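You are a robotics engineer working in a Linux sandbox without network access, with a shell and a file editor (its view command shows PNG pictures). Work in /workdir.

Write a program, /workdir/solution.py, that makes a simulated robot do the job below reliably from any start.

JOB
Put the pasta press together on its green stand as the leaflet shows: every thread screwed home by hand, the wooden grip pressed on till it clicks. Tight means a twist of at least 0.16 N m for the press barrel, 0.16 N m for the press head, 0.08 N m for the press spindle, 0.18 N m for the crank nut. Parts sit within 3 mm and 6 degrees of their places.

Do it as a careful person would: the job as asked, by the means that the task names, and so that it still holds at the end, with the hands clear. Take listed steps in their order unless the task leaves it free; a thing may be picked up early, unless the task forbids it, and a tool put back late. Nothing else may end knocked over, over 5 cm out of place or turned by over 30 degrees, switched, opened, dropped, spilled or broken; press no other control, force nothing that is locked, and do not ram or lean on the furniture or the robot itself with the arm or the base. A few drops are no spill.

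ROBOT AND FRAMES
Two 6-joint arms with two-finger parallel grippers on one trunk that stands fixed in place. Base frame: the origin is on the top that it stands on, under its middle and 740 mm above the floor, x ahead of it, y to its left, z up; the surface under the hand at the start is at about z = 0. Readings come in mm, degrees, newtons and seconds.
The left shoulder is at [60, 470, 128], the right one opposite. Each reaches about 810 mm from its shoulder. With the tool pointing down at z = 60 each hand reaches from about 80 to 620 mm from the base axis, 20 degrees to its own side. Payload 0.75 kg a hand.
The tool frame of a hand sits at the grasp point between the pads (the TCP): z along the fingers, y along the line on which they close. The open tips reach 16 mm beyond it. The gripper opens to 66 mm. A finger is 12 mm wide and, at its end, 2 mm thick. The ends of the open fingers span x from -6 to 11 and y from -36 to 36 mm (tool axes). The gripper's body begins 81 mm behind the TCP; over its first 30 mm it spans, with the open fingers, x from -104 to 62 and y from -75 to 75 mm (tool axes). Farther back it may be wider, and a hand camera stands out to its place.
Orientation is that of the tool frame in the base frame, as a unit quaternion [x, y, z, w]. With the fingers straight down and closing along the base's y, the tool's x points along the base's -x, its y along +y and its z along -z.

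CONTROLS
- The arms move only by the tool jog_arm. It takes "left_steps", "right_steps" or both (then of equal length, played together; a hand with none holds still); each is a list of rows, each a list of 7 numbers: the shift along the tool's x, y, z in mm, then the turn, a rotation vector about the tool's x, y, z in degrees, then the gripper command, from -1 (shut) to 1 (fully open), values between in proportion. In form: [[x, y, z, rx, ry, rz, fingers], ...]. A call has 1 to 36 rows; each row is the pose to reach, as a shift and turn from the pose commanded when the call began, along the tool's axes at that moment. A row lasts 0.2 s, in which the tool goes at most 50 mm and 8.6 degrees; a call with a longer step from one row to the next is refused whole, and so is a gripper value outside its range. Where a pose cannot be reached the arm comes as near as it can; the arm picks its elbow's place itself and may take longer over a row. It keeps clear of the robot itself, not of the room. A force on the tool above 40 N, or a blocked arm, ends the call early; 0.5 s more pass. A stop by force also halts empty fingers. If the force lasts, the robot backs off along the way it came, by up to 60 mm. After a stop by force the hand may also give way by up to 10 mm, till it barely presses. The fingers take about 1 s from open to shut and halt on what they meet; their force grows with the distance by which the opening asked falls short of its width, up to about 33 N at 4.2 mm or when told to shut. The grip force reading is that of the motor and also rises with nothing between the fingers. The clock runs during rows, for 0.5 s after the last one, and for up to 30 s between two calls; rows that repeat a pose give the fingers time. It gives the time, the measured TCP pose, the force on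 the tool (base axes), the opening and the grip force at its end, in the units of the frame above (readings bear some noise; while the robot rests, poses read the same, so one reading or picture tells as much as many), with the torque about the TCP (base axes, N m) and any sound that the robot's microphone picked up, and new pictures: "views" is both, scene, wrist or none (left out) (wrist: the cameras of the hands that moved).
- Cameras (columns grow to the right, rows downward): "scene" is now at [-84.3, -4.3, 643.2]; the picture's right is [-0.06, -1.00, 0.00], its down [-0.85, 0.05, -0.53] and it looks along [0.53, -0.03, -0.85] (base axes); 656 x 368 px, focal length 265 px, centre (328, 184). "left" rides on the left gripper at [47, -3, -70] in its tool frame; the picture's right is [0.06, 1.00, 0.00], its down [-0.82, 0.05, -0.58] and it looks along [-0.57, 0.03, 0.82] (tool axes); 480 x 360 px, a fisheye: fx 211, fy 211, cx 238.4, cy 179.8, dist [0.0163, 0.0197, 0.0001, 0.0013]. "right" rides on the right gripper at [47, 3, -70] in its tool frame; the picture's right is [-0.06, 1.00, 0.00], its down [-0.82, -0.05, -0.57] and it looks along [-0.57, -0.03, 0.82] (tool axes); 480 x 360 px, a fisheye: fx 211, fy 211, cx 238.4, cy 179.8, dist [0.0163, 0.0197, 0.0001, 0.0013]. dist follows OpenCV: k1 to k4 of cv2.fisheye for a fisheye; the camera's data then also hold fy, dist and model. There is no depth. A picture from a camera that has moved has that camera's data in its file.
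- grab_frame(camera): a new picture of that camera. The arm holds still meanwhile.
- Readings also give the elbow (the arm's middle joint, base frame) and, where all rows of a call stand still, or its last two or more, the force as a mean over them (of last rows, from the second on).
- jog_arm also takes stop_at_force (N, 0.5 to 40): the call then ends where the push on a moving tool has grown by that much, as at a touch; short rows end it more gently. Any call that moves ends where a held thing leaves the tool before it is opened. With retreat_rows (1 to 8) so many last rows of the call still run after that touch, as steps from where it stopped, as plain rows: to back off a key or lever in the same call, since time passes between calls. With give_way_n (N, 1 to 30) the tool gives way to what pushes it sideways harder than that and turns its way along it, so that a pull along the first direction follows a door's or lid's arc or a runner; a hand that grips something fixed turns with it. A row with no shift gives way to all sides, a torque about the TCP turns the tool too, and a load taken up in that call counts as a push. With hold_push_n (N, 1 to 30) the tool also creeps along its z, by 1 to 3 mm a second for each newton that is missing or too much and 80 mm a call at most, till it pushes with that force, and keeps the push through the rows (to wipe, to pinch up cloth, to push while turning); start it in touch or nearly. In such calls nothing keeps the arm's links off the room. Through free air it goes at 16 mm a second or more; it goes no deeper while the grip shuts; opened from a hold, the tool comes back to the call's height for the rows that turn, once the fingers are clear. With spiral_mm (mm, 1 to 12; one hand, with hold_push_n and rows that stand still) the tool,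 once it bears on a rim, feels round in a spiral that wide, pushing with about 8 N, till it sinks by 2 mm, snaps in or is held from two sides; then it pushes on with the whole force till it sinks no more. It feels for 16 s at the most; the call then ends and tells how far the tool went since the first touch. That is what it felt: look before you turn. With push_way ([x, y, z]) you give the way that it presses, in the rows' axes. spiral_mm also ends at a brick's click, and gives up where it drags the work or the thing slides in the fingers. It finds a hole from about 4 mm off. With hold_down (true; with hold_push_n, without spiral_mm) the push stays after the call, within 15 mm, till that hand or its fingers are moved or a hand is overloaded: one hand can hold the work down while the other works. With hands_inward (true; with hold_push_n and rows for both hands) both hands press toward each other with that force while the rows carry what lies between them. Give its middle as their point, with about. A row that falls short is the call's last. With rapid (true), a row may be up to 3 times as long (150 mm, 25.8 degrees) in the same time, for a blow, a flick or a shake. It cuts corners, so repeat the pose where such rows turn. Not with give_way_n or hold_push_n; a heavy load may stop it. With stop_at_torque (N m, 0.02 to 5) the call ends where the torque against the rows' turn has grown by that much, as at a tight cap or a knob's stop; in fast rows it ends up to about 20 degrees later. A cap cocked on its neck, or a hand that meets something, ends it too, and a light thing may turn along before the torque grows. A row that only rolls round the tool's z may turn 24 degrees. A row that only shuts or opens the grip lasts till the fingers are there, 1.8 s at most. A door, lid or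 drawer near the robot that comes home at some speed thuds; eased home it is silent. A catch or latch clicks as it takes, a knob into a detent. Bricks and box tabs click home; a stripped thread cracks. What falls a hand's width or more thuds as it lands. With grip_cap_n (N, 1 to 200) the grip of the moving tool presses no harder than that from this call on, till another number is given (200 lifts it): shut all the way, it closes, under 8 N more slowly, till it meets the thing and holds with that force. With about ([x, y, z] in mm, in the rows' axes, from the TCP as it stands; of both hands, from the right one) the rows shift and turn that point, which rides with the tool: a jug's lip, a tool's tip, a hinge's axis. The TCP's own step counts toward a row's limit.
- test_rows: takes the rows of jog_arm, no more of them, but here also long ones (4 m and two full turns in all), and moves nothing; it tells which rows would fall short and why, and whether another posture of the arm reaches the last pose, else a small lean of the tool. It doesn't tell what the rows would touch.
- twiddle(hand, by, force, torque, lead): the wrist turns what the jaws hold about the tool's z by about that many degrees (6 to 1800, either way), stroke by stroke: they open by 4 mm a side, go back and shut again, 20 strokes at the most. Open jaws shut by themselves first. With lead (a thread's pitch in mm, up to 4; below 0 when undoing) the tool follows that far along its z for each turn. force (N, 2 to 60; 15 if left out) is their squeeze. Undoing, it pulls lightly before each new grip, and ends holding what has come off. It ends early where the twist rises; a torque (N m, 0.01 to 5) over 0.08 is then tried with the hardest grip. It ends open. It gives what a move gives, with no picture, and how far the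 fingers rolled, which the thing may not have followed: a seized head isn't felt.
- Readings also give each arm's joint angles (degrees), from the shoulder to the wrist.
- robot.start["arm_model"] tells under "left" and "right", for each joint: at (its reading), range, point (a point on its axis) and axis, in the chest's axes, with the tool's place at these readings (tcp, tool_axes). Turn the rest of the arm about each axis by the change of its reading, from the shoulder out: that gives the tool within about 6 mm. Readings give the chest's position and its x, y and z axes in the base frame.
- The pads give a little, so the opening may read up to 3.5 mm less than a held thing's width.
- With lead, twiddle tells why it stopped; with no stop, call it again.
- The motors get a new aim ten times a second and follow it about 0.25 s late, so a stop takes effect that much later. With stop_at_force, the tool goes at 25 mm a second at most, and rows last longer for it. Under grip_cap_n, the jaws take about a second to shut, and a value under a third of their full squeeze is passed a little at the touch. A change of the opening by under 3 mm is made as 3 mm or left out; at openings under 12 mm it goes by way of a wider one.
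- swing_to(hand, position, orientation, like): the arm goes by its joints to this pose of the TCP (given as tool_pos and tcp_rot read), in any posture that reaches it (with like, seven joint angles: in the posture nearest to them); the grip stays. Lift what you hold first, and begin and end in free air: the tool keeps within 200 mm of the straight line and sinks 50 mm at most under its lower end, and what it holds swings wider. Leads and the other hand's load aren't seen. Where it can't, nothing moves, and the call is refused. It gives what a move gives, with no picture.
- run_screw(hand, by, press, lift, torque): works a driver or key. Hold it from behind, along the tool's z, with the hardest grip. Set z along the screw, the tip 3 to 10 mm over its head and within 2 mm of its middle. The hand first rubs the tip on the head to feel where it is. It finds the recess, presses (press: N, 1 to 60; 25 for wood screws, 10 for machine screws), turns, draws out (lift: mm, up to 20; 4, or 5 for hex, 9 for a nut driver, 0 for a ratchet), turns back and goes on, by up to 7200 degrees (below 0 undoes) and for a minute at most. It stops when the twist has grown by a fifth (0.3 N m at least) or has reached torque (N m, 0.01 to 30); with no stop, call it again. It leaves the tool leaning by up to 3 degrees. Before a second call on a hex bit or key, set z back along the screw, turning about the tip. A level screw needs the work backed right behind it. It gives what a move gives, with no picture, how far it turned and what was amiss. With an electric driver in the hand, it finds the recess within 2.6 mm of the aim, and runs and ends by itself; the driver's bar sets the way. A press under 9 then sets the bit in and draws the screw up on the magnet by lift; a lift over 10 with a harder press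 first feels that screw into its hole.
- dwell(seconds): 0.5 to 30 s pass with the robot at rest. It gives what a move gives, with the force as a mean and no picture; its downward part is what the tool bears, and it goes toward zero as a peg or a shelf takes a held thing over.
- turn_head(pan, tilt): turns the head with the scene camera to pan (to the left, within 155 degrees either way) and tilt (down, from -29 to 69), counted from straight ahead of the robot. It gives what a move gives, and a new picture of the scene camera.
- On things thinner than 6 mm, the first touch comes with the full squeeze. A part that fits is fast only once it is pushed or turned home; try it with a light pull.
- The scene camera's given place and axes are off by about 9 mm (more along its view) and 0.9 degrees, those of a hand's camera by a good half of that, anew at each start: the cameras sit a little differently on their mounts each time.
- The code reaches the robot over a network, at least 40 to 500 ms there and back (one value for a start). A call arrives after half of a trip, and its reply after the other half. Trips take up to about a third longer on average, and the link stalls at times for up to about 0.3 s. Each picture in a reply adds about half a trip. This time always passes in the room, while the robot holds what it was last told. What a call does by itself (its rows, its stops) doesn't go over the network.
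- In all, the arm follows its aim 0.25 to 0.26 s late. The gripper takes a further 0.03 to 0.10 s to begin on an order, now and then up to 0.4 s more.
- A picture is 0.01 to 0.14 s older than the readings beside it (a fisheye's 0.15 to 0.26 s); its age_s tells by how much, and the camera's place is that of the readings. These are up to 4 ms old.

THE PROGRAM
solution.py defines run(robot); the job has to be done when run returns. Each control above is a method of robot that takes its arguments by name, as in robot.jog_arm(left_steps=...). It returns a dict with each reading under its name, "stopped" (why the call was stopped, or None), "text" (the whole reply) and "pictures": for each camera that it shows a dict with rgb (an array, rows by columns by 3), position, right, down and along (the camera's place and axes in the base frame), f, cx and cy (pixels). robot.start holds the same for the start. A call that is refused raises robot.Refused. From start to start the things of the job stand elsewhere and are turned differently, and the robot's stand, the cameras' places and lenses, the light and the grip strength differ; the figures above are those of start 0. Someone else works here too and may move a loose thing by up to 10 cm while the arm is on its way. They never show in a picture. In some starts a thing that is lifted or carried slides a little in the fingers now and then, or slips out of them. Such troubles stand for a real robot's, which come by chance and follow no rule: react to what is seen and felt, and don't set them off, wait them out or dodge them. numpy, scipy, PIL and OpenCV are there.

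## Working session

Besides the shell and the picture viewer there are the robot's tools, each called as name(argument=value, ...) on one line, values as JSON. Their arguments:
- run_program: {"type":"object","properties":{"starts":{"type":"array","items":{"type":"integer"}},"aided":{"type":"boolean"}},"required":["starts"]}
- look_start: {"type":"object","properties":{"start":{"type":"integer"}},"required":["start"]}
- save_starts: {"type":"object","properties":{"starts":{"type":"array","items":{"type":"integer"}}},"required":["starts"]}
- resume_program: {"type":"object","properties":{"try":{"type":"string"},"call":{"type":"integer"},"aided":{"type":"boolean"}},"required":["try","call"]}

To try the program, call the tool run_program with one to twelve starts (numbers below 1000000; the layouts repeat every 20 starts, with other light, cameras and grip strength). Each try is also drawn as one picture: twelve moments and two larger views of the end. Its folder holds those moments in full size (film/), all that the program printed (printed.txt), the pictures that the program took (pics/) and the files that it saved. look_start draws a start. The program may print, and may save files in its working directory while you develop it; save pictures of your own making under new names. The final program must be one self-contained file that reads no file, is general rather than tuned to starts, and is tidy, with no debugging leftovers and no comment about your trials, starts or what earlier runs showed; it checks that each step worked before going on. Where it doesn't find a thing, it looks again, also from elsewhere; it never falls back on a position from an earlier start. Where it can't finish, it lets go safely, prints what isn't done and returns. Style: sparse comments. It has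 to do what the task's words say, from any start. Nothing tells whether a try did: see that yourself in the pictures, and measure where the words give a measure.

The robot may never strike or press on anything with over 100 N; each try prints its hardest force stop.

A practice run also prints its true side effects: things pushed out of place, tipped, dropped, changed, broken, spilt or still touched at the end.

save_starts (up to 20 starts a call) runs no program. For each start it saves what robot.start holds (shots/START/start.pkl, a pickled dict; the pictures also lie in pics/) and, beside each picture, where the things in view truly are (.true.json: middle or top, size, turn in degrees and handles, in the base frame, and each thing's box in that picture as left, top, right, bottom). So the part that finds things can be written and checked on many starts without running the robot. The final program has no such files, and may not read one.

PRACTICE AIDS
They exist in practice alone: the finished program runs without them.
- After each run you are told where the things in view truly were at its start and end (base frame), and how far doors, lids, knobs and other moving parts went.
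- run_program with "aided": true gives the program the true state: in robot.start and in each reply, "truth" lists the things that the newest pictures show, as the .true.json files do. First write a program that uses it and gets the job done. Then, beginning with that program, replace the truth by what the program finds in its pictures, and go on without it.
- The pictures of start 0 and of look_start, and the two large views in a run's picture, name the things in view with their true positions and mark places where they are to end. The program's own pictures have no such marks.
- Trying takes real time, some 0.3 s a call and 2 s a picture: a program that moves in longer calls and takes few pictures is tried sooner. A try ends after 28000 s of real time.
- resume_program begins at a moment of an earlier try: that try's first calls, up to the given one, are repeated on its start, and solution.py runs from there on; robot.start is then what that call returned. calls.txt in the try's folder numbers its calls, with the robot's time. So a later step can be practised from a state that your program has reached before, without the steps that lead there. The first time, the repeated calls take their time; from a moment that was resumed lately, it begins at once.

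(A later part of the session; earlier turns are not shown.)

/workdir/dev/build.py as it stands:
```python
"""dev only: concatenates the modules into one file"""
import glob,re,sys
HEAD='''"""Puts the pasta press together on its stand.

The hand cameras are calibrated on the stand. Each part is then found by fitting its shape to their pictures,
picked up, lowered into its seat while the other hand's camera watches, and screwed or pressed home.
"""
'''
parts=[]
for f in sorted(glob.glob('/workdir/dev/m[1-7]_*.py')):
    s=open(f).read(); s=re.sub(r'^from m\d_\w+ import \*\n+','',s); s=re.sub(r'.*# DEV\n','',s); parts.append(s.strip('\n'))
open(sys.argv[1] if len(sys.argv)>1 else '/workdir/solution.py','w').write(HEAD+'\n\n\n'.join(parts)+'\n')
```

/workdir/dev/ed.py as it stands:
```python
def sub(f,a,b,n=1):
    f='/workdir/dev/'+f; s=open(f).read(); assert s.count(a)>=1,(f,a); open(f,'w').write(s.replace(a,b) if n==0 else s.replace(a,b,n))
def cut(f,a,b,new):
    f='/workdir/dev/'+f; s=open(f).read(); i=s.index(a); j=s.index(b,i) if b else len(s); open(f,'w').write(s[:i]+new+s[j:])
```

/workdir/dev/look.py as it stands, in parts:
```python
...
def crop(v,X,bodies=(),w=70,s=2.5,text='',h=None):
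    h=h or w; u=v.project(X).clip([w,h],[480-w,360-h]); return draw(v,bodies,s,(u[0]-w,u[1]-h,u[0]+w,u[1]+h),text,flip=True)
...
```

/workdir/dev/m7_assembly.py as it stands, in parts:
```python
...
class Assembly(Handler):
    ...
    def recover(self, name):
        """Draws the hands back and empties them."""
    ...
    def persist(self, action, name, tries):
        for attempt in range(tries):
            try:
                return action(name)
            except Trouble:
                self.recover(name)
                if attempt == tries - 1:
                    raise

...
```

View /workdir/v/a.png

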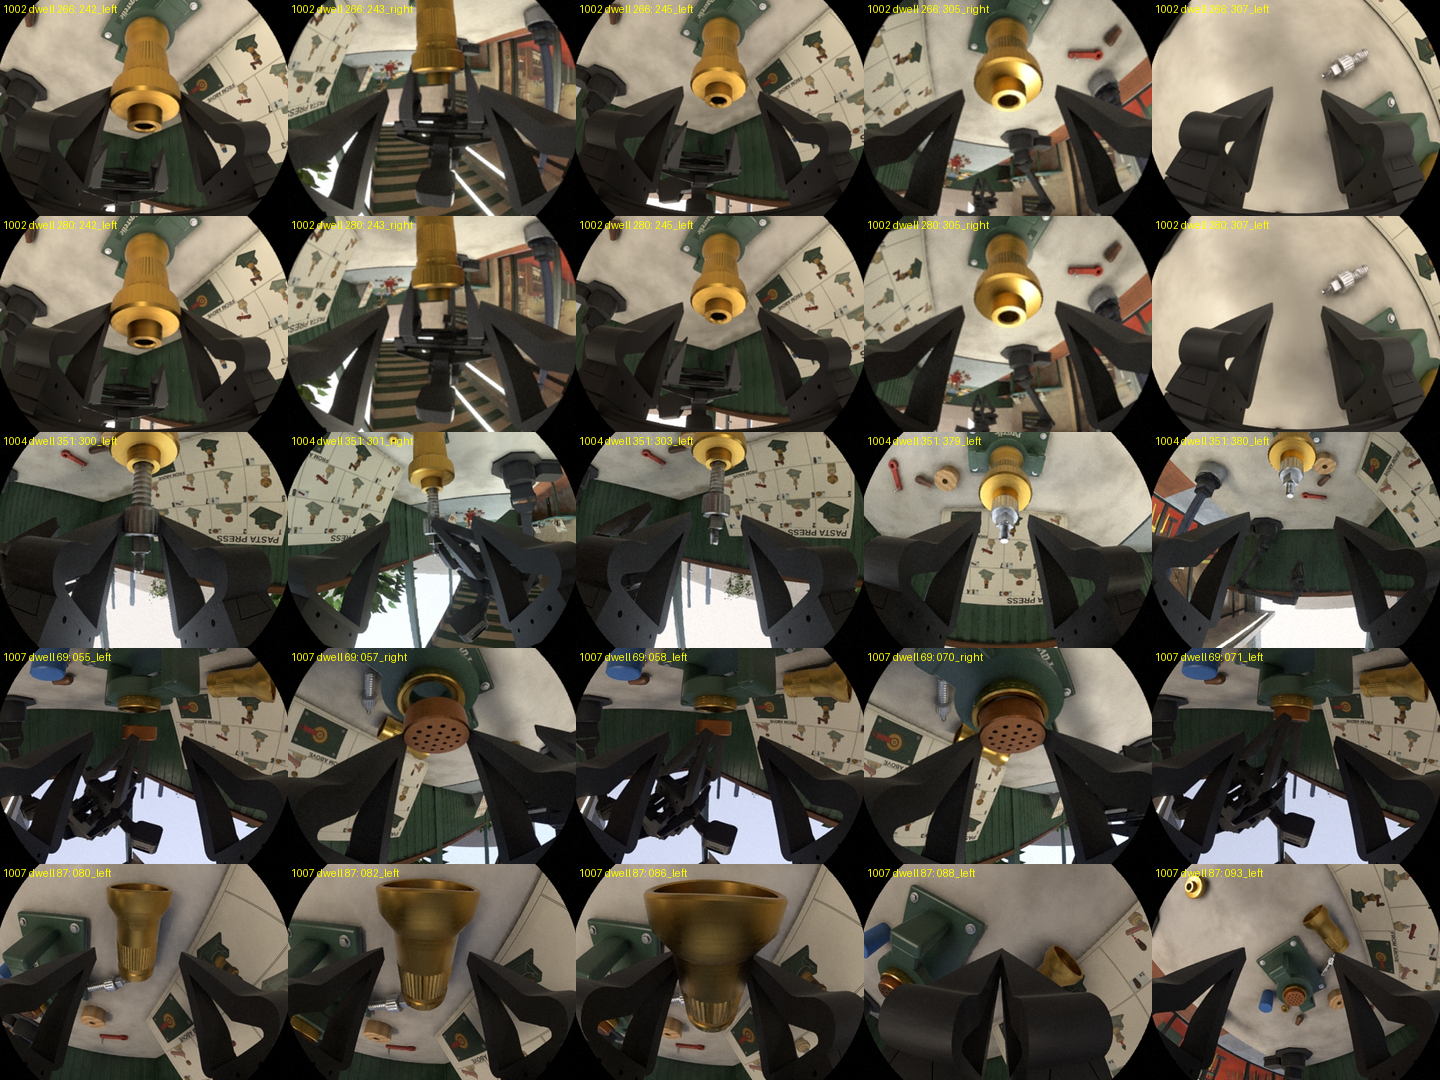

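View /workdir/v/b.png

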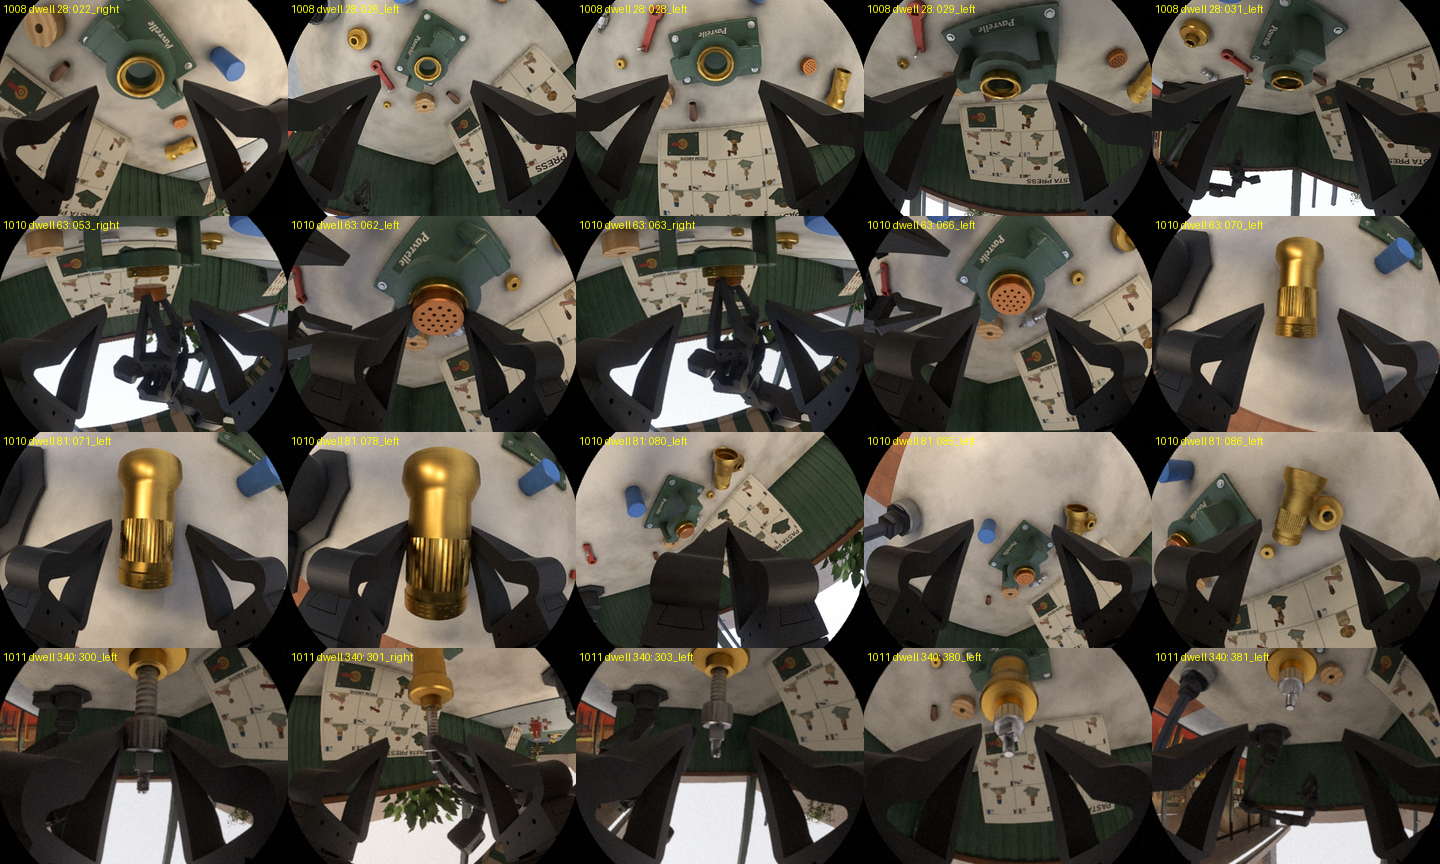

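```bash
cd /workdir; sed -n 1000,1400p solution.py
```

```text
            for shares in [(0.5,), (0.3, 0.7)] * 100:
                by = rng.normal((0, 0, 30), (80, 80, 40))
                detours.append([aside(start + (goal - start) * t, rng.normal(by, 20)) for t in shares])
            detours.sort(key=exposure)
        for stops in detours:
            if all(free(a, b, 20) for a, b in zip([start] + stops, stops + [goal])):
                return joined([start, *stops, goal])

        # Grow random branches from both ends until two of them can be joined.
        trees = [[start]], [[goal]]
        for turn in range(500):
            mine, theirs, margin = trees[turn % 2], trees[1 - turn % 2], 16 if turn < 150 else 9
            branch = mine[rng.integers(len(mine)) // rng.integers(1, 3)]
            q = aside(branch[-1], rng.normal((0, 0, 30), 40), rng.uniform(0, 50), rng.normal(0, 0.3, 6) * TWISTY)
            if free(branch[-1], q, margin):
                mine.append(branch + [q])
                near = min(theirs, key=lambda way: np.linalg.norm(way[-1] - q) + 0.2 * len(way))
                if free(q, near[-1], margin):
                    return joined((branch + [q] + near[::-1])[::-1 if turn % 2 else 1])
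        return None

    def travel(self, T, **options):
        path = self.route(T, options.get('opening'))
        if path is None:
            raise Trouble(f'the {self.hand} arm has no free way')
        self.trim, self.parked = np.zeros(6), False
        self.play(path, **options)
        if not self.stopped:
            self.anchor()
        if self.stopped or np.linalg.norm(between(self.tool, T)[:3]) > 25:
            raise Trouble(f'the {self.hand} arm was stopped on its way')

    def draw_back(self):
        """Moves up or back if that gives the hand more room."""
        def room(T):
            path = [self.links.inverse(pose) for pose in slide(self.tool, T, 15)]
            grazes = self.clearance(path, GRIPPER.cloud) < min(6, self.clearance([self.joints], GRIPPER.cloud) - 1)
            if grazes or leeway(path[-1]) < -5 * DEG:
                return -np.inf
            return min(35, self.clearance(path[-1:], self.cloud()))

        here = self.tool
        self.line(max([here, shifted(here, 45 * UP), backed(here, 35), shifted(here, 20 * UP)], key=room), 6)

    def steer(self, point, by):
        """The change of base and wrist joints that shifts a point of the tool sideways."""
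        tool, at, axes = self.links.chain(self.aim)
        J = np.cross(axes, carry(tool, point) - at).T[:2] * NIMBLE
        return J.T @ np.linalg.solve(J @ J.T + 100 * np.eye(2), by[:2]) * NIMBLE

    def settle(self, T, point, across=1.0, height=2.0):
        """Corrects the command until a point of the tool is where it would be at T.
        Shoulder and elbow move in jerks, so the last bit is left to the other joints."""
        goal = self.links.inverse(T)
        for turn in range(7):
            miss = carry(T, point) - carry(self.tool, point)
            aside, tilt = np.linalg.norm(miss[:2]), np.linalg.norm(between(self.tool, T)[3:])
            rough = turn < 4 and (aside > 4 or abs(miss[2]) > height or tilt > 2 * DEG)
            if self.stopped or self.force[2] > 15 and miss[2] < -5:
                raise Trouble(f'the {self.hand} hand has come down on something')
            if not rough and aside < across or self.force[2] > 15:
                break
            self.amend(0.8 * (goal - self.joints) if rough else 0.85 * self.steer(point, miss))
            self.trim, self.aim = self.trim + self.aim - goal, goal
            self.play([], hold=1)
        self.trim, self.aim = self.trim + self.aim - goal, goal

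    def amend(self, change):
        self.way, self.trim = np.clip(self.way + change / (0.1 * DEG), -1, 1), self.trim + change

    def lower(self, T, point, step=1.8):
        """Sinks in short steps until a point of the tool is as low as it would be at T, steering it into line."""
        for _ in range(12):
            miss = carry(T, point) - carry(self.tool, point)
            if miss[2] > -step / 2:
                break
            self.amend(0.7 * self.steer(point, miss))
            self.follow([shifted(self.target, -step * UP)])


# ---------------------------------------------------------------- looking round

ALL_ROUND = np.arange(0, 360, 6) * DEG


class Cell:
    """The two arms and what they know of the room."""

    def __init__(self, robot):
        self.robot, self.room = robot, Room()
        self.arms = [Arm(robot, self.room, hand) for hand in SIDE]
        self.views, self.misled = [], []
        self.arms[0].other, self.arms[1].other = self.arms[::-1]

    def park(self, arm):
        side = SIDE[arm.hand]
        arm.travel(frame((280, 435 * side, 250), pointing(-9 * DEG * side, 10 * DEG)))
        arm.parked = True

    def use(self, arm):
        """Clears the other arm away, unless it holds something."""
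        if not arm.other.parked and not arm.other.held:
            self.park(arm.other)

    def look_at(self, arm, X, distance, elevation, swing=0, past=()):
        """A view with X in the free part of the picture, from about this side and past these bodies, or None."""
        to = X - shoulder(arm.hand)
        for lower, extra in () if arm.held else product((0, 12, -12, 25), (0, -20, 20, -45, 45, -80, 80)):
            azimuth, down = np.arctan2(to[1], to[0]) + (swing + extra) * DEG, min(elevation - lower, 90) * DEG
            R = pointing(azimuth, 77 * DEG - down)
            eye = X - distance * rz(azimuth) @ [np.cos(down), 0, -np.sin(down)]
            T = frame(eye - R @ arm.mount[:3, 3], R)
            q, sight = arm.links.inverse(T), np.linspace(X, eye, 20)[2:]
            if leeway(q) < 0 or any(shape.distance(carry(inv(at), sight)).min() < 3 for shape, at in past):
                continue
            if arm.clearance([q], arm.cloud(OPEN), arm.other.bodies() if arm.other.held else ()) > 30:
                self.use(arm)
                if arm.route(T, OPEN):
                    with suppress(Trouble):
                        arm.travel(T, opening=OPEN, look=True)
                        return arm.view
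                    arm.draw_back()
                    break
        return None

    def overview(self, arm, lane):
        self.use(arm)
        for x, lean in ((390, 22), (290, 3), (190, -10)):
            T = frame((x, lane * SIDE[arm.hand], 250), pointing(0, lean * DEG))
            q = arm.links.inverse(T)
            if leeway(q) > 0 and arm.clearance([q], arm.cloud()) > 10:
                arm.travel(T, opening=OPEN, look=True)
                self.views.append(arm.view)

    def find_stand(self):
        for lane in (200, 90, 310):
            first = len(self.views)
            for arm in self.arms:
                self.overview(arm, lane)
            fits = [fit for fit in map(spot_stand, self.views[first:]) if fit and fit.score > 0.6 and fit.count > 60]
            if fits:
                return fits
        raise Trouble('the green stand is nowhere to be seen')

    def survey(self):
        """Finds the stand, and calibrates both arms on it and on their own fingertips."""
        poses = self.room.poses
        poses['leaflet'] = frame((440, 0, 0))
        fits = self.find_stand()
        tips = [Fit(view, fingertips(view.gap), view.tool, spread(5, 0.7), reach=24, hidden=False)
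                for view in self.views]
        tips = [fit for fit in tips if fit.score > 0.8]
        best = max(fits, key=lambda fit: fit.score * fit.count).pose
        poses['stand'] = frame(best[:3, 3] * [1, 1, 0], rz(wrap(yaw_of(best), np.pi)))
        fits = [fit for fit in fits if np.linalg.norm(between(fit.pose, best)[:2]) < 70]
        for fit in fits:
            fit.pose = fit.pose @ frame(R=rz(np.pi * round((yaw_of(fit.pose) - yaw_of(poses['stand'])) / np.pi)))
        for arm in self.arms[::-1]:
            for distance, elevation, swing in ((300, 65, 0), (240, 75, 70), (200, 45, 45), (230, 35, 0), (200, 50, -45),
                                               (240, 75, -80), (190, 65, -10)):
                poses['stand'] = self.recalibrate(fits, tips)
                view = self.look_at(arm, poses['stand'][:3, 3] + 35 * UP, distance, elevation, swing)
                if view:
                    self.views.append(view)
                    fit = Fit(view, SHAPES['stand'], poses['stand'], spread(8, 3), reach=12)
                    fit = fit if fit.score > 0.7 else spot_stand(view)
                    if fit and fit.score > 0.7 and abs(between(fit.pose, poses['stand'])[5]) < 0.3:
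                        fits.append(fit)
        poses['stand'] = self.recalibrate(fits, tips)
        fits = [Fit(view, SHAPES['stand'], poses['stand'], spread(4, 1)) for view in self.views]
        fits = [fit for fit in fits if fit.score > 0.7 and fit.count > 40]
        if any(sum(fit.view.arm is arm for fit in fits) < 3 for arm in self.arms):
            raise Trouble('the cameras cannot be calibrated on the stand')
        poses['stand'] = self.recalibrate(fits, tips)
        self.room.low[:2], self.room.high[:2] = poses['stand'][:2, 3] + [(-1000, -695), (380, 695)]
        leaflet = spot_leaflet(self.views[:8], self.room.bodies(['leaflet']))
        if leaflet is not None:
            poses['leaflet'] = leaflet
        self.locate(list(LOOSE), self.views)

    def recalibrate(self, fits, tips):
        stand = calibrate(self.arms, self.room.poses['stand'], fits, tips)
        for view in self.views:
            view.place()
        return stand

    def confirm(self, name, pose, views, slack=1.0):
        """The likeness of a thing at about this pose over the views that show the place, and its fitted pose."""
        shape, others, good, marks = SHAPES[name], self.room.bodies([name]), [], []
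        middle = carry(pose, shape.middle)
        if name == 'spindle':
            yaw = np.arctan2(pose[1, 2], pose[0, 2])
            return spot_spindle(views, self.room.cover([name]), self.room.floor, middle[:2], (5 * slack,) * 2,
                                yaw + np.linspace(-5, 5, 7) * slack * DEG, 1.0)
        basis = spread((2 * slack, 2 * slack, 0.8), (0.3, 0.3, 3 * slack), about=middle - pose[:3, 3])
        for view in views:
            far = np.linalg.norm(middle - view.eye)
            if far < 480 and view.inside(view.project(middle)):
                fit = Fit(view, shape, pose, basis, others, reach=12 if far < 100 * slack else 6)
                like, part = likeness(name, fit)
                if part > 0.4:
                    marks.append((like, (part / far) ** 2))
                    good += [fit] * int(like > 0.45)
        return (np.average([m[0] for m in marks], weights=[m[1] for m in marks]) if marks else None,
                fuse(good) if good else pose)

    def locate(self, names, views, least=0.66):
        """Enters those of the things into the room that the views show in a place not yet taken."""
        poses, others = self.room.poses, self.room.bodies()
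        frees = [view.free(others) for view in views]
        for name in sorted(names, key=lambda name: (name == 'spindle', -SHAPES[name].size)):
            if name == 'spindle':
                score, pose = spot_spindle(views, self.room.bodies(), self.room.floor, (280, 0), (330, 520), ALL_ROUND)
                if score > least:
                    poses[name] = pose
                continue
            found = [c for view, free in zip(views, frees) for c in spot(view, name, others, free)]
            tried = []
            for like, fit in sorted(found, key=lambda c: -c[0]):
                ends = carry(fit.pose, [(0, 0, 0), 2 * fit.shape.middle])
                fresh = all(np.abs(ends - earlier).max() > 12 for _, _, earlier in tried)
                near = name not in poses or np.linalg.norm((fit.pose - poses[name])[:3, 3]) < 140
                vacant = self.room.clearance(ends.mean(0)[None], table=False) > 0
                if like > 0.45 and len(tried) < 4 and fresh and near and vacant:
                    score, pose = self.confirm(name, fit.pose, views)
                    tried.append((score or 0, pose, ends))
            score, pose, _ = max(tried, key=by_score, default=(0, None, None))
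            if score > least:
                poses[name] = pose

    def view_of(self, X, distance, elevation, swing):
        """An unhindered view of a place by the nearer hand or else the other, or None."""
        arms = sorted(self.arms, key=lambda arm: -SIDE[arm.hand] * X[1])
        past = [(shape, T) for shape, T in self.room.bodies() if shape.distance(carry(inv(T), X[None]))[0] > 0]
        return next(filter(None, (self.look_at(arm, X, distance, elevation, swing, past) for arm in arms)), None)

    def examine(self, name, place):
        """Looks closely at a place, and enters a thing into the room if it lies there, in whatever way."""
        room, views = self.room, []
        for elevation, swing in ((85, 0), (55, 50), (55, -50), (45, 0)):
            view = len(views) < 3 and self.view_of(place + 14 * UP, 190, elevation, swing)
            if view and all(np.linalg.norm(view.eye - other.eye) > 30 for other in views):
                views.append(view)
        if not views:
            return False
        if name == 'spindle':
            like, pose = spot_spindle(views, room.cover(), room.floor, place[:2], (25, 25), ALL_ROUND, 1.5)
        else:
            view, slope = max(views, key=lambda view: unit(view.eye - place)[2]), np.zeros(3)
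            centres = [ground.mean(0) for ground in blots(view, name, view.free(room.cover()), place[2] + 16, 0.6)]
            centre = min(centres, key=lambda centre: np.linalg.norm(centre - place), default=np.inf)
            if np.linalg.norm(centre - place) < 55:
                slope = (view.eye - centre) / (view.eye - centre)[2] - UP
                level = room.floor(centre) if place[2] < 40 else place[2]
                place = centre + (slope + UP) * (level - centre[2])
            places = [place] if place[2] < 40 else [place, place - 9 * (slope + UP)]
            like, pose = max((spot_anyhow(views, name, room.bodies(), X, slope) for X in places), key=by_score)
        if like > 0.62:
            room.poses[name] = pose
        return like > 0.62

    def hints(self, name, view, cover):
        """Places in a view where a thing may be."""
        if name == 'spindle':
            score, pose = spot_spindle([view], cover, self.room.floor, view.eye[:2], (260, 260), ALL_ROUND)
            centres = [carry(pose, SHAPES[name].middle)] * int(score > 0.55)
        else:
            free = cv2.erode(view.free(cover), np.ones((5, 5)))
            centres = [ground.mean(0) for ground in blots(view, name, free, 16, 0.6)]
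        return [np.r_[X[:2], self.room.floor(X)] for X in centres]

    def search(self, name):
        """Looks the table over for a thing, outward from where it was last seen. What has misled twice comes last."""
        room = self.room
        examined = [X for X in self.misled if sum(np.linalg.norm(X - other) < 30 for other in self.misled) > 1]
        near = room.last_seen.get(name, room.poses['stand'][:3, 3]) * [1, 1, 0]
        grid = np.array([(x, y, 22.0) for x in range(-30, 671, 50) for y in range(-500, 551, 50)])
        for distance, swing in ((270, 0), (200, 60)):
            todo = np.array([room.clearance(X[None], ['holder'], table=False) > 5 for X in grid])
            while todo.any():
                index = np.argmin(np.linalg.norm(grid - near, axis=1) + 1e6 * ~todo)
                view, todo[index] = self.view_of(grid[index], distance, 82, swing), False
                if view is None:
                    continue
                self.locate([other for other in LOOSE if other not in room.poses and other != name], [view])
                for place in sorted(self.hints(name, view, room.cover()), key=lambda X: np.linalg.norm(X - near))[:3]:
                    if all(np.linalg.norm(place - other) > 25 for other in examined):
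                        examined.append(place)
                        if self.examine(name, place):
                            return
                free = cv2.erode(view.free(room.cover()), np.ones((25, 25)))
                seen = sample(free, view.project(grid)[:, None])[:, 0, 0] > 0.9
                todo &= ~seen | (np.linalg.norm(grid - view.eye, axis=1) > 1.35 * distance)
            examined.clear()
        raise DeadEnd(f'the {name} is nowhere to be seen')


# ---------------------------------------------------------------- picking up and putting down

PAD = np.array([2.0, 0.0, 10.0])
STEEPEST = 52

# Where the pads take a part, as (width, height up its axis): when it stands, when it lies, and if need be.
HOLDS = {
    'die': [(40.6, 14), (40.6, 13), (40.6, 8)],
    'barrel': [(44, 78), (44, 50), (45, 94), (58, 6)],
    'piston': [(36.8, 45), (36.8, 42), (36.8, 15)],
    'head': [(56.5, 11), (56.5, 11)],
    'spindle': [(24.2, 50), (24.2, 50), (12.5, 25), (10.5, 67)],
    'nut': [(24, 10.5), (24, 10), (24, 6)],
    'grip': [(23.2, 38), (23.2, 38), (18, 9)],
}
CRANK_HOLDS = [(17.5, frame((25, 0, 9.5))), (17.5, frame((48, 0, 9.5))), (9, frame((42, 0, 4.5), rx(90 * DEG)))]

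# Ways to set a part down, as pitch or (pitch, roll), from which it tips over into its usual one.
TIPPING = {'head': [(45,)], 'crank': [(-62,), (0, 50), (0, -50), (-72,)]}

# The tool's pose in the part's frame, the width held, the fingers' lean from the part's axis, their opening before.
Grasp = namedtuple('Grasp', 'pose width lean opening')


def hand_at(point, azimuth, lean, roll=0.0):
    """The tool's pose with the pads at a point."""
    R = pointing(azimuth, lean) @ rz(roll)
    return frame(point - R @ PAD, R)


def heading(T):
    """The azimuth that a tool's fingers lean toward."""
    return np.arctan2(-T[0, 1], T[1, 1])


def steepness(T):
    """Degrees by which a tool's fingers are off straight down."""
    return 180 - tilt_of(T) / DEG


def tidy(name, T):
    """A resting part's pose with its free turn fixed: x along the base's if it stands, else downward."""
    tilt = tilt_of(T) / DEG
    if name == 'crank':
        return frame(T[:3, 3], rz(yaw_of(T))) if tilt < 8 else T
    if not 8 < tilt < 172:
        return frame(T[:3, 3], ry(np.pi * (tilt > 90)))
    return frame(T[:3, 3], rz(np.arctan2(T[1, 2], T[0, 2])) @ ry(tilt * DEG))


@lru_cache(None)
def family(name, lying, shifting):
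    """All grasps that may seat a part, or that may at least shift it."""
    if name == 'crank':
        holds, azimuths = (CRANK_HOLDS, (0, 180)) if shifting else (CRANK_HOLDS[:1], (0,))
    else:
        holds = [(width, frame(z * UP)) for width, z in (HOLDS[name] if shifting else [HOLDS[name][lying]])]
        azimuths = range(0, 360, 15)
    leans = range(0, 181, 10) if shifting else range(0, 36, 5) if name == 'crank' else range(15, 76, 5)
    found = []
    for (width, at), lean, roll, azimuth in product(holds, leans, (0, 180) if shifting else (0,), azimuths):
        T = at @ hand_at(0, azimuth * DEG, lean * DEG, roll * DEG)
        if azimuth == 0 or name == 'crank':  # A round part is the same from every side.
            clear = SHAPES[name].distance(carry(T, fingers(round(width + 5)).cloud)).min() > 0
        if clear:
            found.append(Grasp(T, width, lean, min(OPEN, width + 18)))
    return found


def settings(name, grasp):
    """The ways to set a part down in a grasp, as (cost, its pose), the best first."""
    (usual, *others), tipping, options = LOOSE[name][1], TIPPING.get(name, []), []
    for rank, way in enumerate([usual, *tipping, *others]):
        odd = rank + 3 * (rank > 0) + 3 * (rank > len(tipping) > 0)
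        for spin in (0,) if name == 'crank' else np.array([0, np.pi]) - heading(grasp):
            rest = at_rest(name, *way) @ frame(R=rz(spin))
            steep = steepness(rest @ grasp)
            if steep < 100:
                rest[2, 3] += max(0, 1 - carry(rest @ grasp, fingers(30).cloud)[:, 2].min())
                low = carry(rest @ grasp, GRIPPER.cloud)[:, 2].min() < 9 or steep > STEEPEST + 3
                options.append((odd + (steep / 60) ** 2 + 20 * low, rest))
    return sorted(options, key=by_score)


def grasps(name, pose, floor, shifting):
    """(cost, grasp) for those grasps of a resting part that come from above and stay off the floor."""
    tilt, down, found = tilt_of(pose) / DEG, -pose[2, :3], []
    for grasp in family(name, int(tilt > 45), shifting):
        steep, across = steepness(pose @ grasp.pose), grasp.pose[:3, 1]
        skew = abs(np.arcsin(down @ across)) / DEG
        if steep > STEEPEST or skew > 46:
            continue
        for cost, opening in ((0, grasp.opening), (0.7, min(OPEN, grasp.width + 8))):
            room = carry(pose @ grasp.pose, fingers(round(opening)).cloud)[:, 2].min() - floor
            sink = min(room - 0.3, grasp.width / 7 * np.sin(tilt * DEG))
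            if sink < -2:
                continue
            T = shifted(grasp.pose, sink * (down - across * (down @ across)))
            if shifting:
                cost += (steep / 45) ** 2 + ((carry(T, PAD) - SHAPES[name].middle) ** 2).sum() / 40 ** 2
                cost += min((way[0] for way in settings(name, T)), default=np.inf)
            else:
                cost += ((grasp.lean - 20 - 0.39 * tilt) / 25) ** 2
            found.append((cost + (skew / 18) ** 2, grasp._replace(pose=T, opening=opening)))
```

```bash
cd /workdir; sed -n 1400,1660p solution.py
```

```text
            found.append((cost + (skew / 18) ** 2, grasp._replace(pose=T, opening=opening)))
    return found


def strain(arm, poses):
    """How near an arm comes to its joints' limits, or to a grasp that has failed; infinite beyond the limits."""
    path = np.array([arm.links.inverse(T) for T in poses])
    slack = np.minimum(path - JOINT_LOW, JOINT_HIGH - path).min(0)
    if slack.min() < 0:
        return np.inf
    return ((np.clip(1 - slack / (20 * DEG), 0, 1) ** 2).sum() + (path ** 2).max(0) @ [0, 0, 0, 0.3, 0, 0.03]
            + sum(np.abs(path[0] - q).max() < 8 * DEG for q in arm.failed))


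def approach(T):
    return [backed(T, by) for by in (0, 25, 60)]


class Handler(Cell):
    def __init__(self, robot):
        super().__init__(robot)
        self.built, self.awkward = [], []

    def crowding(self, arm, poses, opening, skip):
        """How near a hand comes to other things in these poses; infinite if too near."""
        body = arm.clearance([arm.links.inverse(T) for T in poses], GRIPPER.cloud)
        if body < 7:
            return np.inf
        cloud = np.vstack([carry(T, fingers(round(opening)).cloud) for T in poses])
        tips = self.room.clearance(cloud, skip, table=False, margins=False)
        return np.inf if tips < -1 else max(0, 1 - body / 30) + max(0, 1 - tips / 12) + max(0, 3 - tips)

    def cheapest(self, options, skip=()):
        """The best of (cost, arm, the hand's poses, its opening, result), as (cost, arm, result), or None."""
        options = [(cost + strain(arm, poses), arm, poses, *rest)
                   for cost, arm, poses, *rest in options if cost < np.inf]
        best = None
        for cost, arm, poses, opening, result in sorted(options, key=by_score):
            if cost >= (best[0] if best else np.inf):
                break
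            cost += self.crowding(arm, poses, opening, skip)
            if cost < (best[0] if best else np.inf):
                best = (cost, arm, result)
        return best

    def best_grasp(self, name, pose, onward=None):
        """The best hand and grasp for a part; onward(arm, grasp) is the cost of what follows."""
        middle = carry(pose, SHAPES[name].middle)
        floor = RING_TOP if middle[2] > 80 else self.room.floor(middle)
        options = [(cost + (onward(arm, way) if onward else 0), arm, approach(pose @ way.pose), way.opening, way)
                   for cost, way in grasps(name, pose, floor, onward is None) for arm in self.arms]
        return self.cheapest(options, [name])

    def refit(self, arm, name, slack):
        """Checks a part's place in the arm's last view, and looks for it there if it has gone."""
        poses = self.room.poses
        like, pose = self.confirm(name, poses[name], [arm.view], slack)
        end_on = name == 'crank' and tilt_of(pose) > 8 * DEG
        if like is not None and like > (0.2 if end_on else 0.55):
            poses[name] = tidy(name, pose)
            return
        self.room.forget(name)
        self.misled.append(self.room.last_seen[name] * [1, 1, 0])
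        self.locate([name], [arm.view], 0.82)
        raise Trouble(f'the {name} is not where it was')

    def glance(self, arm, name):
        """Notes other things that have turned up in the arm's last view."""
        self.locate([other for other in LOOSE if other not in (name, 'spindle', *self.built)], [arm.view], 0.72)

    def in_hand(self, arm):
        """Measures how the held part sits in the fingers, in the arm's last view."""
        name, tool = arm.held, arm.view.tool
        pad, axes, others, fits = carry(tool, PAD), tool[:3, :3], self.room.bodies([name]), []
        for pivot, slip in [(0, 0)] + [(p, s) for s in (0, 6, -6) for p in (10, -10, 22, -22, 0, 36, -36)]:
            guess = tool @ frame(PAD, ry(pivot * DEG)) @ frame(-PAD) @ inv(arm.grasp)
            guess = shifted(guess, -slip * guess[:3, 2])
            basis = spread(np.array([1.5, 0.5, 1.5]), np.array([0.7, 3.0, 0.7]), axes, about=pad - guess[:3, 3])
            fits.append(Fit(arm.view, SHAPES[name], guess, basis, others, reach=12))
            if fits[0].score > 0.75 and fits[0].surprise < 3:
                break
        fit = max(fits, key=lambda fit: fit.score)
        if fit.score < 0.6:
            raise Trouble(f'the {name} cannot be made out in the fingers')
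        arm.grasp = inv(fit.pose) @ tool
        return fit

    def pick(self, arm, name, grasp):
        poses = self.room.poses
        self.use(arm)
        arm.failed.append(arm.links.inverse(poses[name] @ grasp.pose))
        arm.travel(backed(poses[name] @ grasp.pose, 60), opening=grasp.opening, look=True)
        self.refit(arm, name, 2)
        self.glance(arm, name)
        if self.crowding(arm, approach(poses[name] @ grasp.pose)[:2], arm.opening, [name]) == np.inf:
            raise Trouble(f'something is in the way of the {name}')
        arm.line(backed(poses[name] @ grasp.pose, 22), 9, look=True)
        self.refit(arm, name, 1)
        T = poses[name] @ grasp.pose
        arm.settle(backed(T, 20), PAD, 1.5, 4)
        arm.line(shifted(T, UP), 4)
        arm.settle(T, PAD, 1.0, 1.5)
        arm.grip(0)
        part = poses[name]
        self.room.forget(name)
        if abs(arm.gap - grasp.width) > 3.5:
            raise Trouble(f'the fingers missed the {name}')
        held = inv(arm.tool) @ part
        held[1, 3] -= carry(held, carry(grasp.pose, PAD))[1]
        arm.held, arm.grasp, arm.width = name, inv(held), arm.gap
        off = shifted(T, (12 if part[2, 3] < 80 else 28) * UP)
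        arm.follow(slide(T, off, 4) + slide(off, backed(off, 45), 9), look=True)
        self.in_hand(arm)
        arm.failed.pop()

    def free_place(self, arm, name, onward):
        """A clear place on the table for the held part, from which its next grasp is a good one."""
        here, best, tried = arm.load[:2, 3], (np.inf, None), 0
        spots = sorted(((x, y) for x in range(130, 451, 40) for y in range(-280, 361, 40)),
                       key=lambda spot: np.linalg.norm(spot - here) + 2 * np.hypot(spot[0] - 230, spot[1]))
        for (odd, rest), spot in product(settings(name, arm.grasp), spots):
            if (np.linalg.norm(spot - self.room.poses['stand'][:2, 3]) < 135
                    or self.room.clearance(np.array([[*spot, 10.0]]), table=False) < 35):
                continue
            for yaw in np.arange(0, 360, 30) * DEG:
                pose = frame((*spot, 0), rz(yaw)) @ rest
                cost = strain(arm, approach(pose @ arm.grasp))
                if cost > min(best[0], 2) or self.room.clearance(carry(pose, SHAPES[name].cloud), table=False) < 22:
                    continue
                cost += self.crowding(arm, approach(pose @ arm.grasp), min(OPEN, arm.width + 14), [name])
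                if cost < best[0]:
                    then = self.best_grasp(name, tidy(name, pose), onward if odd < 8 else None)
                    best = min(best, (cost + (then[0] if then else 6 + odd), pose), key=by_score)
            tried += best[1] is not None
            if best[0] < 1.2 + 0.3 * tried or tried > 18:
                break
        if best[1] is None:
            raise Trouble(f'there is no free place for the {name}')
        return best[1]

    def put_down(self, arm, onward=None):
        """Sets the held part on the table, if it can in the way it usually rests."""
        name = arm.held
        for _ in range(3):
            pose = self.free_place(arm, name, onward)
            arm.travel(shifted(pose @ arm.grasp, 50 * UP), look=True)
            with suppress(Trouble):
                self.in_hand(arm)
            self.glance(arm, name)
            if self.room.clearance(carry(pose, SHAPES[name].cloud), table=False) > 15:
                break
        T = pose @ arm.grasp
        arm.line(shifted(T, 8 * UP), 8)
        arm.settle(shifted(T, 7 * UP), PAD, 3, 2)
        arm.line(shifted(T, -1.5 * UP), 2.5)
        self.room.poses[name] = tidy(name, frame((*arm.load[:2, 3], pose[2, 3]), pose[:3, :3]))
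        self.let_go(arm, backed(T, 55))
        if name in TIPPING and tilt_of(pose) > 8 * DEG:
            self.room.forget(name)

    def let_go(self, arm, away):
        arm.held = None
        arm.grip(min(OPEN, arm.width + 14))
        arm.line(away, 8, look=True)

    def resting(self, name):
        """A part's pose, after a search if it is not known."""
        poses = self.room.poses
        if name not in poses:
            self.search(name)
        poses[name] = tidy(name, poses[name])
        return poses[name]

    def pushes(self, name):
        """Options for pushing a part 45 mm along the table with the shut fingertips."""
        room, shape, pose = self.room, SHAPES[name], self.room.poses[name]
        cloud, middle = carry(pose, shape.cloud), carry(pose, shape.middle)
        for angle in np.arange(0, 360, 20) * DEG:
            way = rz(angle)[:, 0]
            gaps = [room.clearance(cloud + by * way, [name], table=False) for by in (0, 12, 25, 45)]
            if min(gaps) < min(gaps[0], 0) - 1.5:
                continue
            then = self.best_grasp(name, shifted(pose, 45 * way))
            cost = min(then[0] if then else 16, 16) - gaps[-1] / 10
            cost += 5 * sum(np.linalg.norm(middle + 45 * way - X) < 35 for X in self.awkward)
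            for extra, z in ((0, room.floor(middle) + 5.5), (1, cloud[:, 2].max() - 4)):
                X = np.r_[middle[:2], z] - 100 * way
                reach = shape.enter(carry(inv(pose), X), (way @ pose[:3, :3])[None])[0]
                for azimuth, lean in product(range(0, 360, 30), (10, 25, 40)) if reach < np.inf else ():
                    R = pointing(azimuth * DEG, lean * DEG)
                    T = frame(X + (reach - 9) * way - R @ (3.8, 0, 16), R)
                    if shape.distance(carry(inv(pose) @ T, fingers(0).cloud)).min() > 1:
                        path = [shifted(T, 45 * UP), T, shifted(T, 52 * way)]
                        yield from ((cost + extra + (lean / 50) ** 2, arm, path, 0, path) for arm in self.arms)

    def nudge(self, name):
        plan = self.cheapest(self.pushes(name), [name])
        self.awkward.append(carry(self.room.poses[name], SHAPES[name].middle))
        if plan is None:
            self.room.forget(name)
            raise Trouble(f'no hand can take the {name} where it lies')
        _, arm, (over, behind, end) = plan
        self.use(arm)
        arm.travel(over, opening=0)
        arm.line(shifted(behind, 2 * UP), 5)
        arm.settle(behind, PAD, 2.0, 1.5)
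        arm.line(end, 2.5)
        self.room.poses[name][:3, 3] += end[:3, 3] - behind[:3, 3]
        self.room.forget(name)
        arm.line(shifted(end, 45 * UP), 8)

    def shift(self, name, onward=None):
        """Moves a part to a better place on the table."""
        plan = self.best_grasp(name, self.resting(name))
        if plan is None:
            return self.nudge(name)
        self.pick(plan[1], name, plan[2])
        self.put_down(plan[1], onward)

    def fetch(self, name, onward):
        """Takes a part in a grasp that suits what follows, by way of the table if need be. Returns the arm."""
        for patience in (1.5, 3.0, np.inf, np.inf, np.inf):
            pose = self.resting(name)
            plan = self.best_grasp(name, pose, onward)
            detour = None if plan and plan[0] < patience else self.best_grasp(name, pose)
            if plan and (detour is None or plan[0] < detour[0] + patience - 0.3):
                self.pick(plan[1], name, plan[2])
                return plan[1]
            self.shift(name, onward)
        raise Trouble(f'the {name} cannot be taken the right way')


# ---------------------------------------------------------------- putting the press together

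# In the leaflet's order. Heights of each part's foot: where it meets its seat, where it has surely gone in, where the
# hand lets go of it, where it then rests, and at home; and the parts that show where the seat is.
Seat = namedtuple('Seat', 'rim taken low rests home marks')
SEATS = {
    'die': Seat(95.0, 92.4, 90.0, 89.0, 89.0, ['stand']),
    'barrel': Seat(95.5, 93.2, 91.5, 91.5, 83.3, ['stand', 'die']),
    'piston': Seat(187.0, 183.5, 159.0, 105.0, 105.0, ['barrel']),
    'head': Seat(188.3, 186.6, 185.7, 185.7, 176.7, ['barrel']),
    'spindle': Seat(210.3, 207.7, 206.0, 206.0, 170.0, ['head']),
    'crank': Seat(240.3, 237.1, 235.0, 234.0, 229.0, ['head', 'spindle']),
    'nut': Seat(254.3, 251.2, 248.5, 248.4, 241.0, ['head', 'spindle']),
    'grip': Seat(263.0, 259.8, 250.0, 242.3, 241.2, ['crank']),
}

# Turns from where a thread takes to where it is home, and the twist that counts as tight.
THREADS = {'barrel': (2.5, 0.16), 'head': (3.0, 0.16), 'spindle': (4.5, 0.08), 'nut': (6.0, 0.18)}

# Offsets tried when a part does not find its seat: along the fingers' heading, and across it.
PECKS = [(0, 0), (0, 0), (1.5, 0), (-1.5, 0), (0, 1.3), (0, -1.3), (3, 0), (-3, 0)]
TIP = np.array([8.8, 0.0, 15.9])


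class Assembly(Handler):
    def __init__(self, robot):
        super().__init__(robot)
        self.yaw, self.square, self.slack = 0.0, 0.0, 0.0
```

```bash
cd /workdir; python3 - <<'EOF'
from PIL import Image
a=Image.open('runs/069_start1008/pics/028_left.png').convert('RGB').rotate(180).crop((80,0,380,170)).resize((1200,680),Image.LANCZOS)
b=Image.open('runs/069_start1005/film/'+sorted(__import__('os').listdir('runs/069_start1005/film'))[-1]).convert('RGB')
print(b.size)
c=Image.open('runs/069_start1008/pics/029_left.png').convert('RGB').rotate(180).crop((90,30,350,200)).resize((1040,680),Image.LANCZOS)
S=Image.new('RGB',(1200,1360)); S.paste(a,(0,0)); S.paste(c,(0,680)); S.save('v/a.png')
EOF
```

```text
(640, 400)
```

View /workdir/v/a.png

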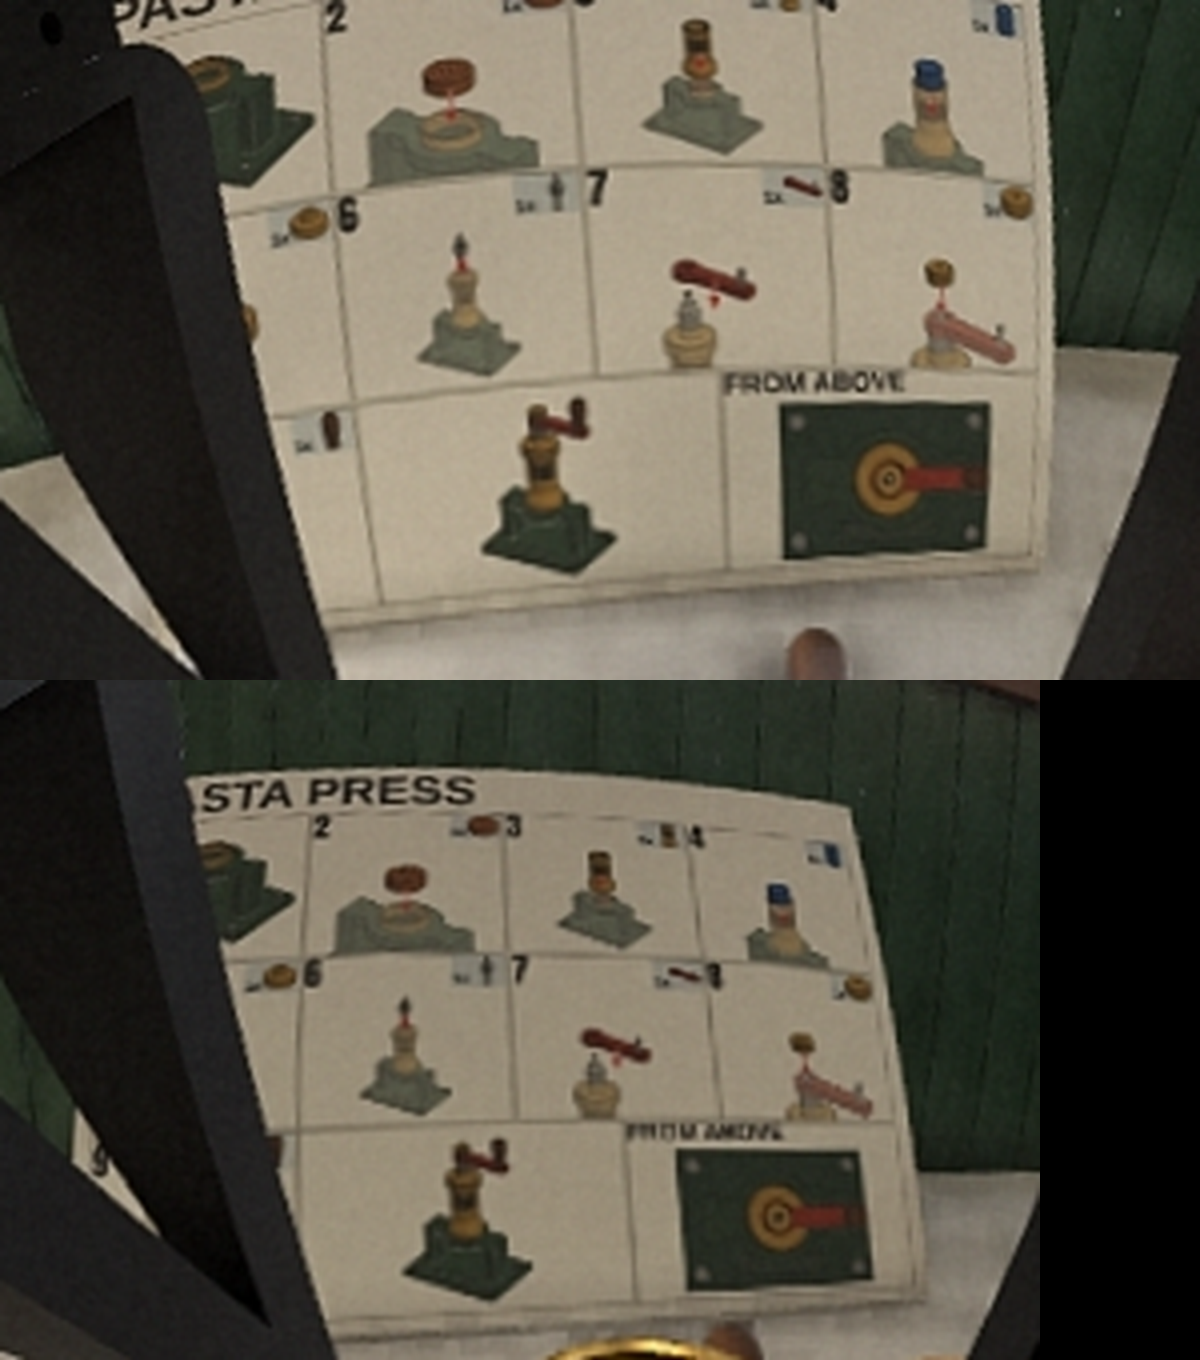

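```bash
cd /workdir/dev; cat > /tmp/e.py <<'EOF'
from ed import *
sub('m7_assembly.py','''            except Trouble:
                self.recover(name)
''','''            except Trouble as trouble:
                print(f'Setback: {trouble}.')
                self.recover(name)
''')
EOF
PYTHONPATH=. python3 /tmp/e.py; cd ..; python3 dev/build.py; diff dev/old/solution_065.py solution.py; cp solution.py dev/old/solution_070.py; python3 -m pyflakes solution.py 2>/dev/null; awk 'length>120' solution.py; grep -n "open(\|pickle\|truth\|import " solution.py
```

```text
2042c2042,2043
<             except Trouble:
---
>             except Trouble as trouble:
>                 print(f'Setback: {trouble}.')
6:from collections import namedtuple
7:from contextlib import suppress
8:from functools import lru_cache
9:from itertools import product
10:from operator import itemgetter
12:import cv2
13:import numpy as np
14:from scipy.optimize import least_squares
15:from scipy.spatial import ConvexHull
16:from scipy.spatial.transform import Rotation
```

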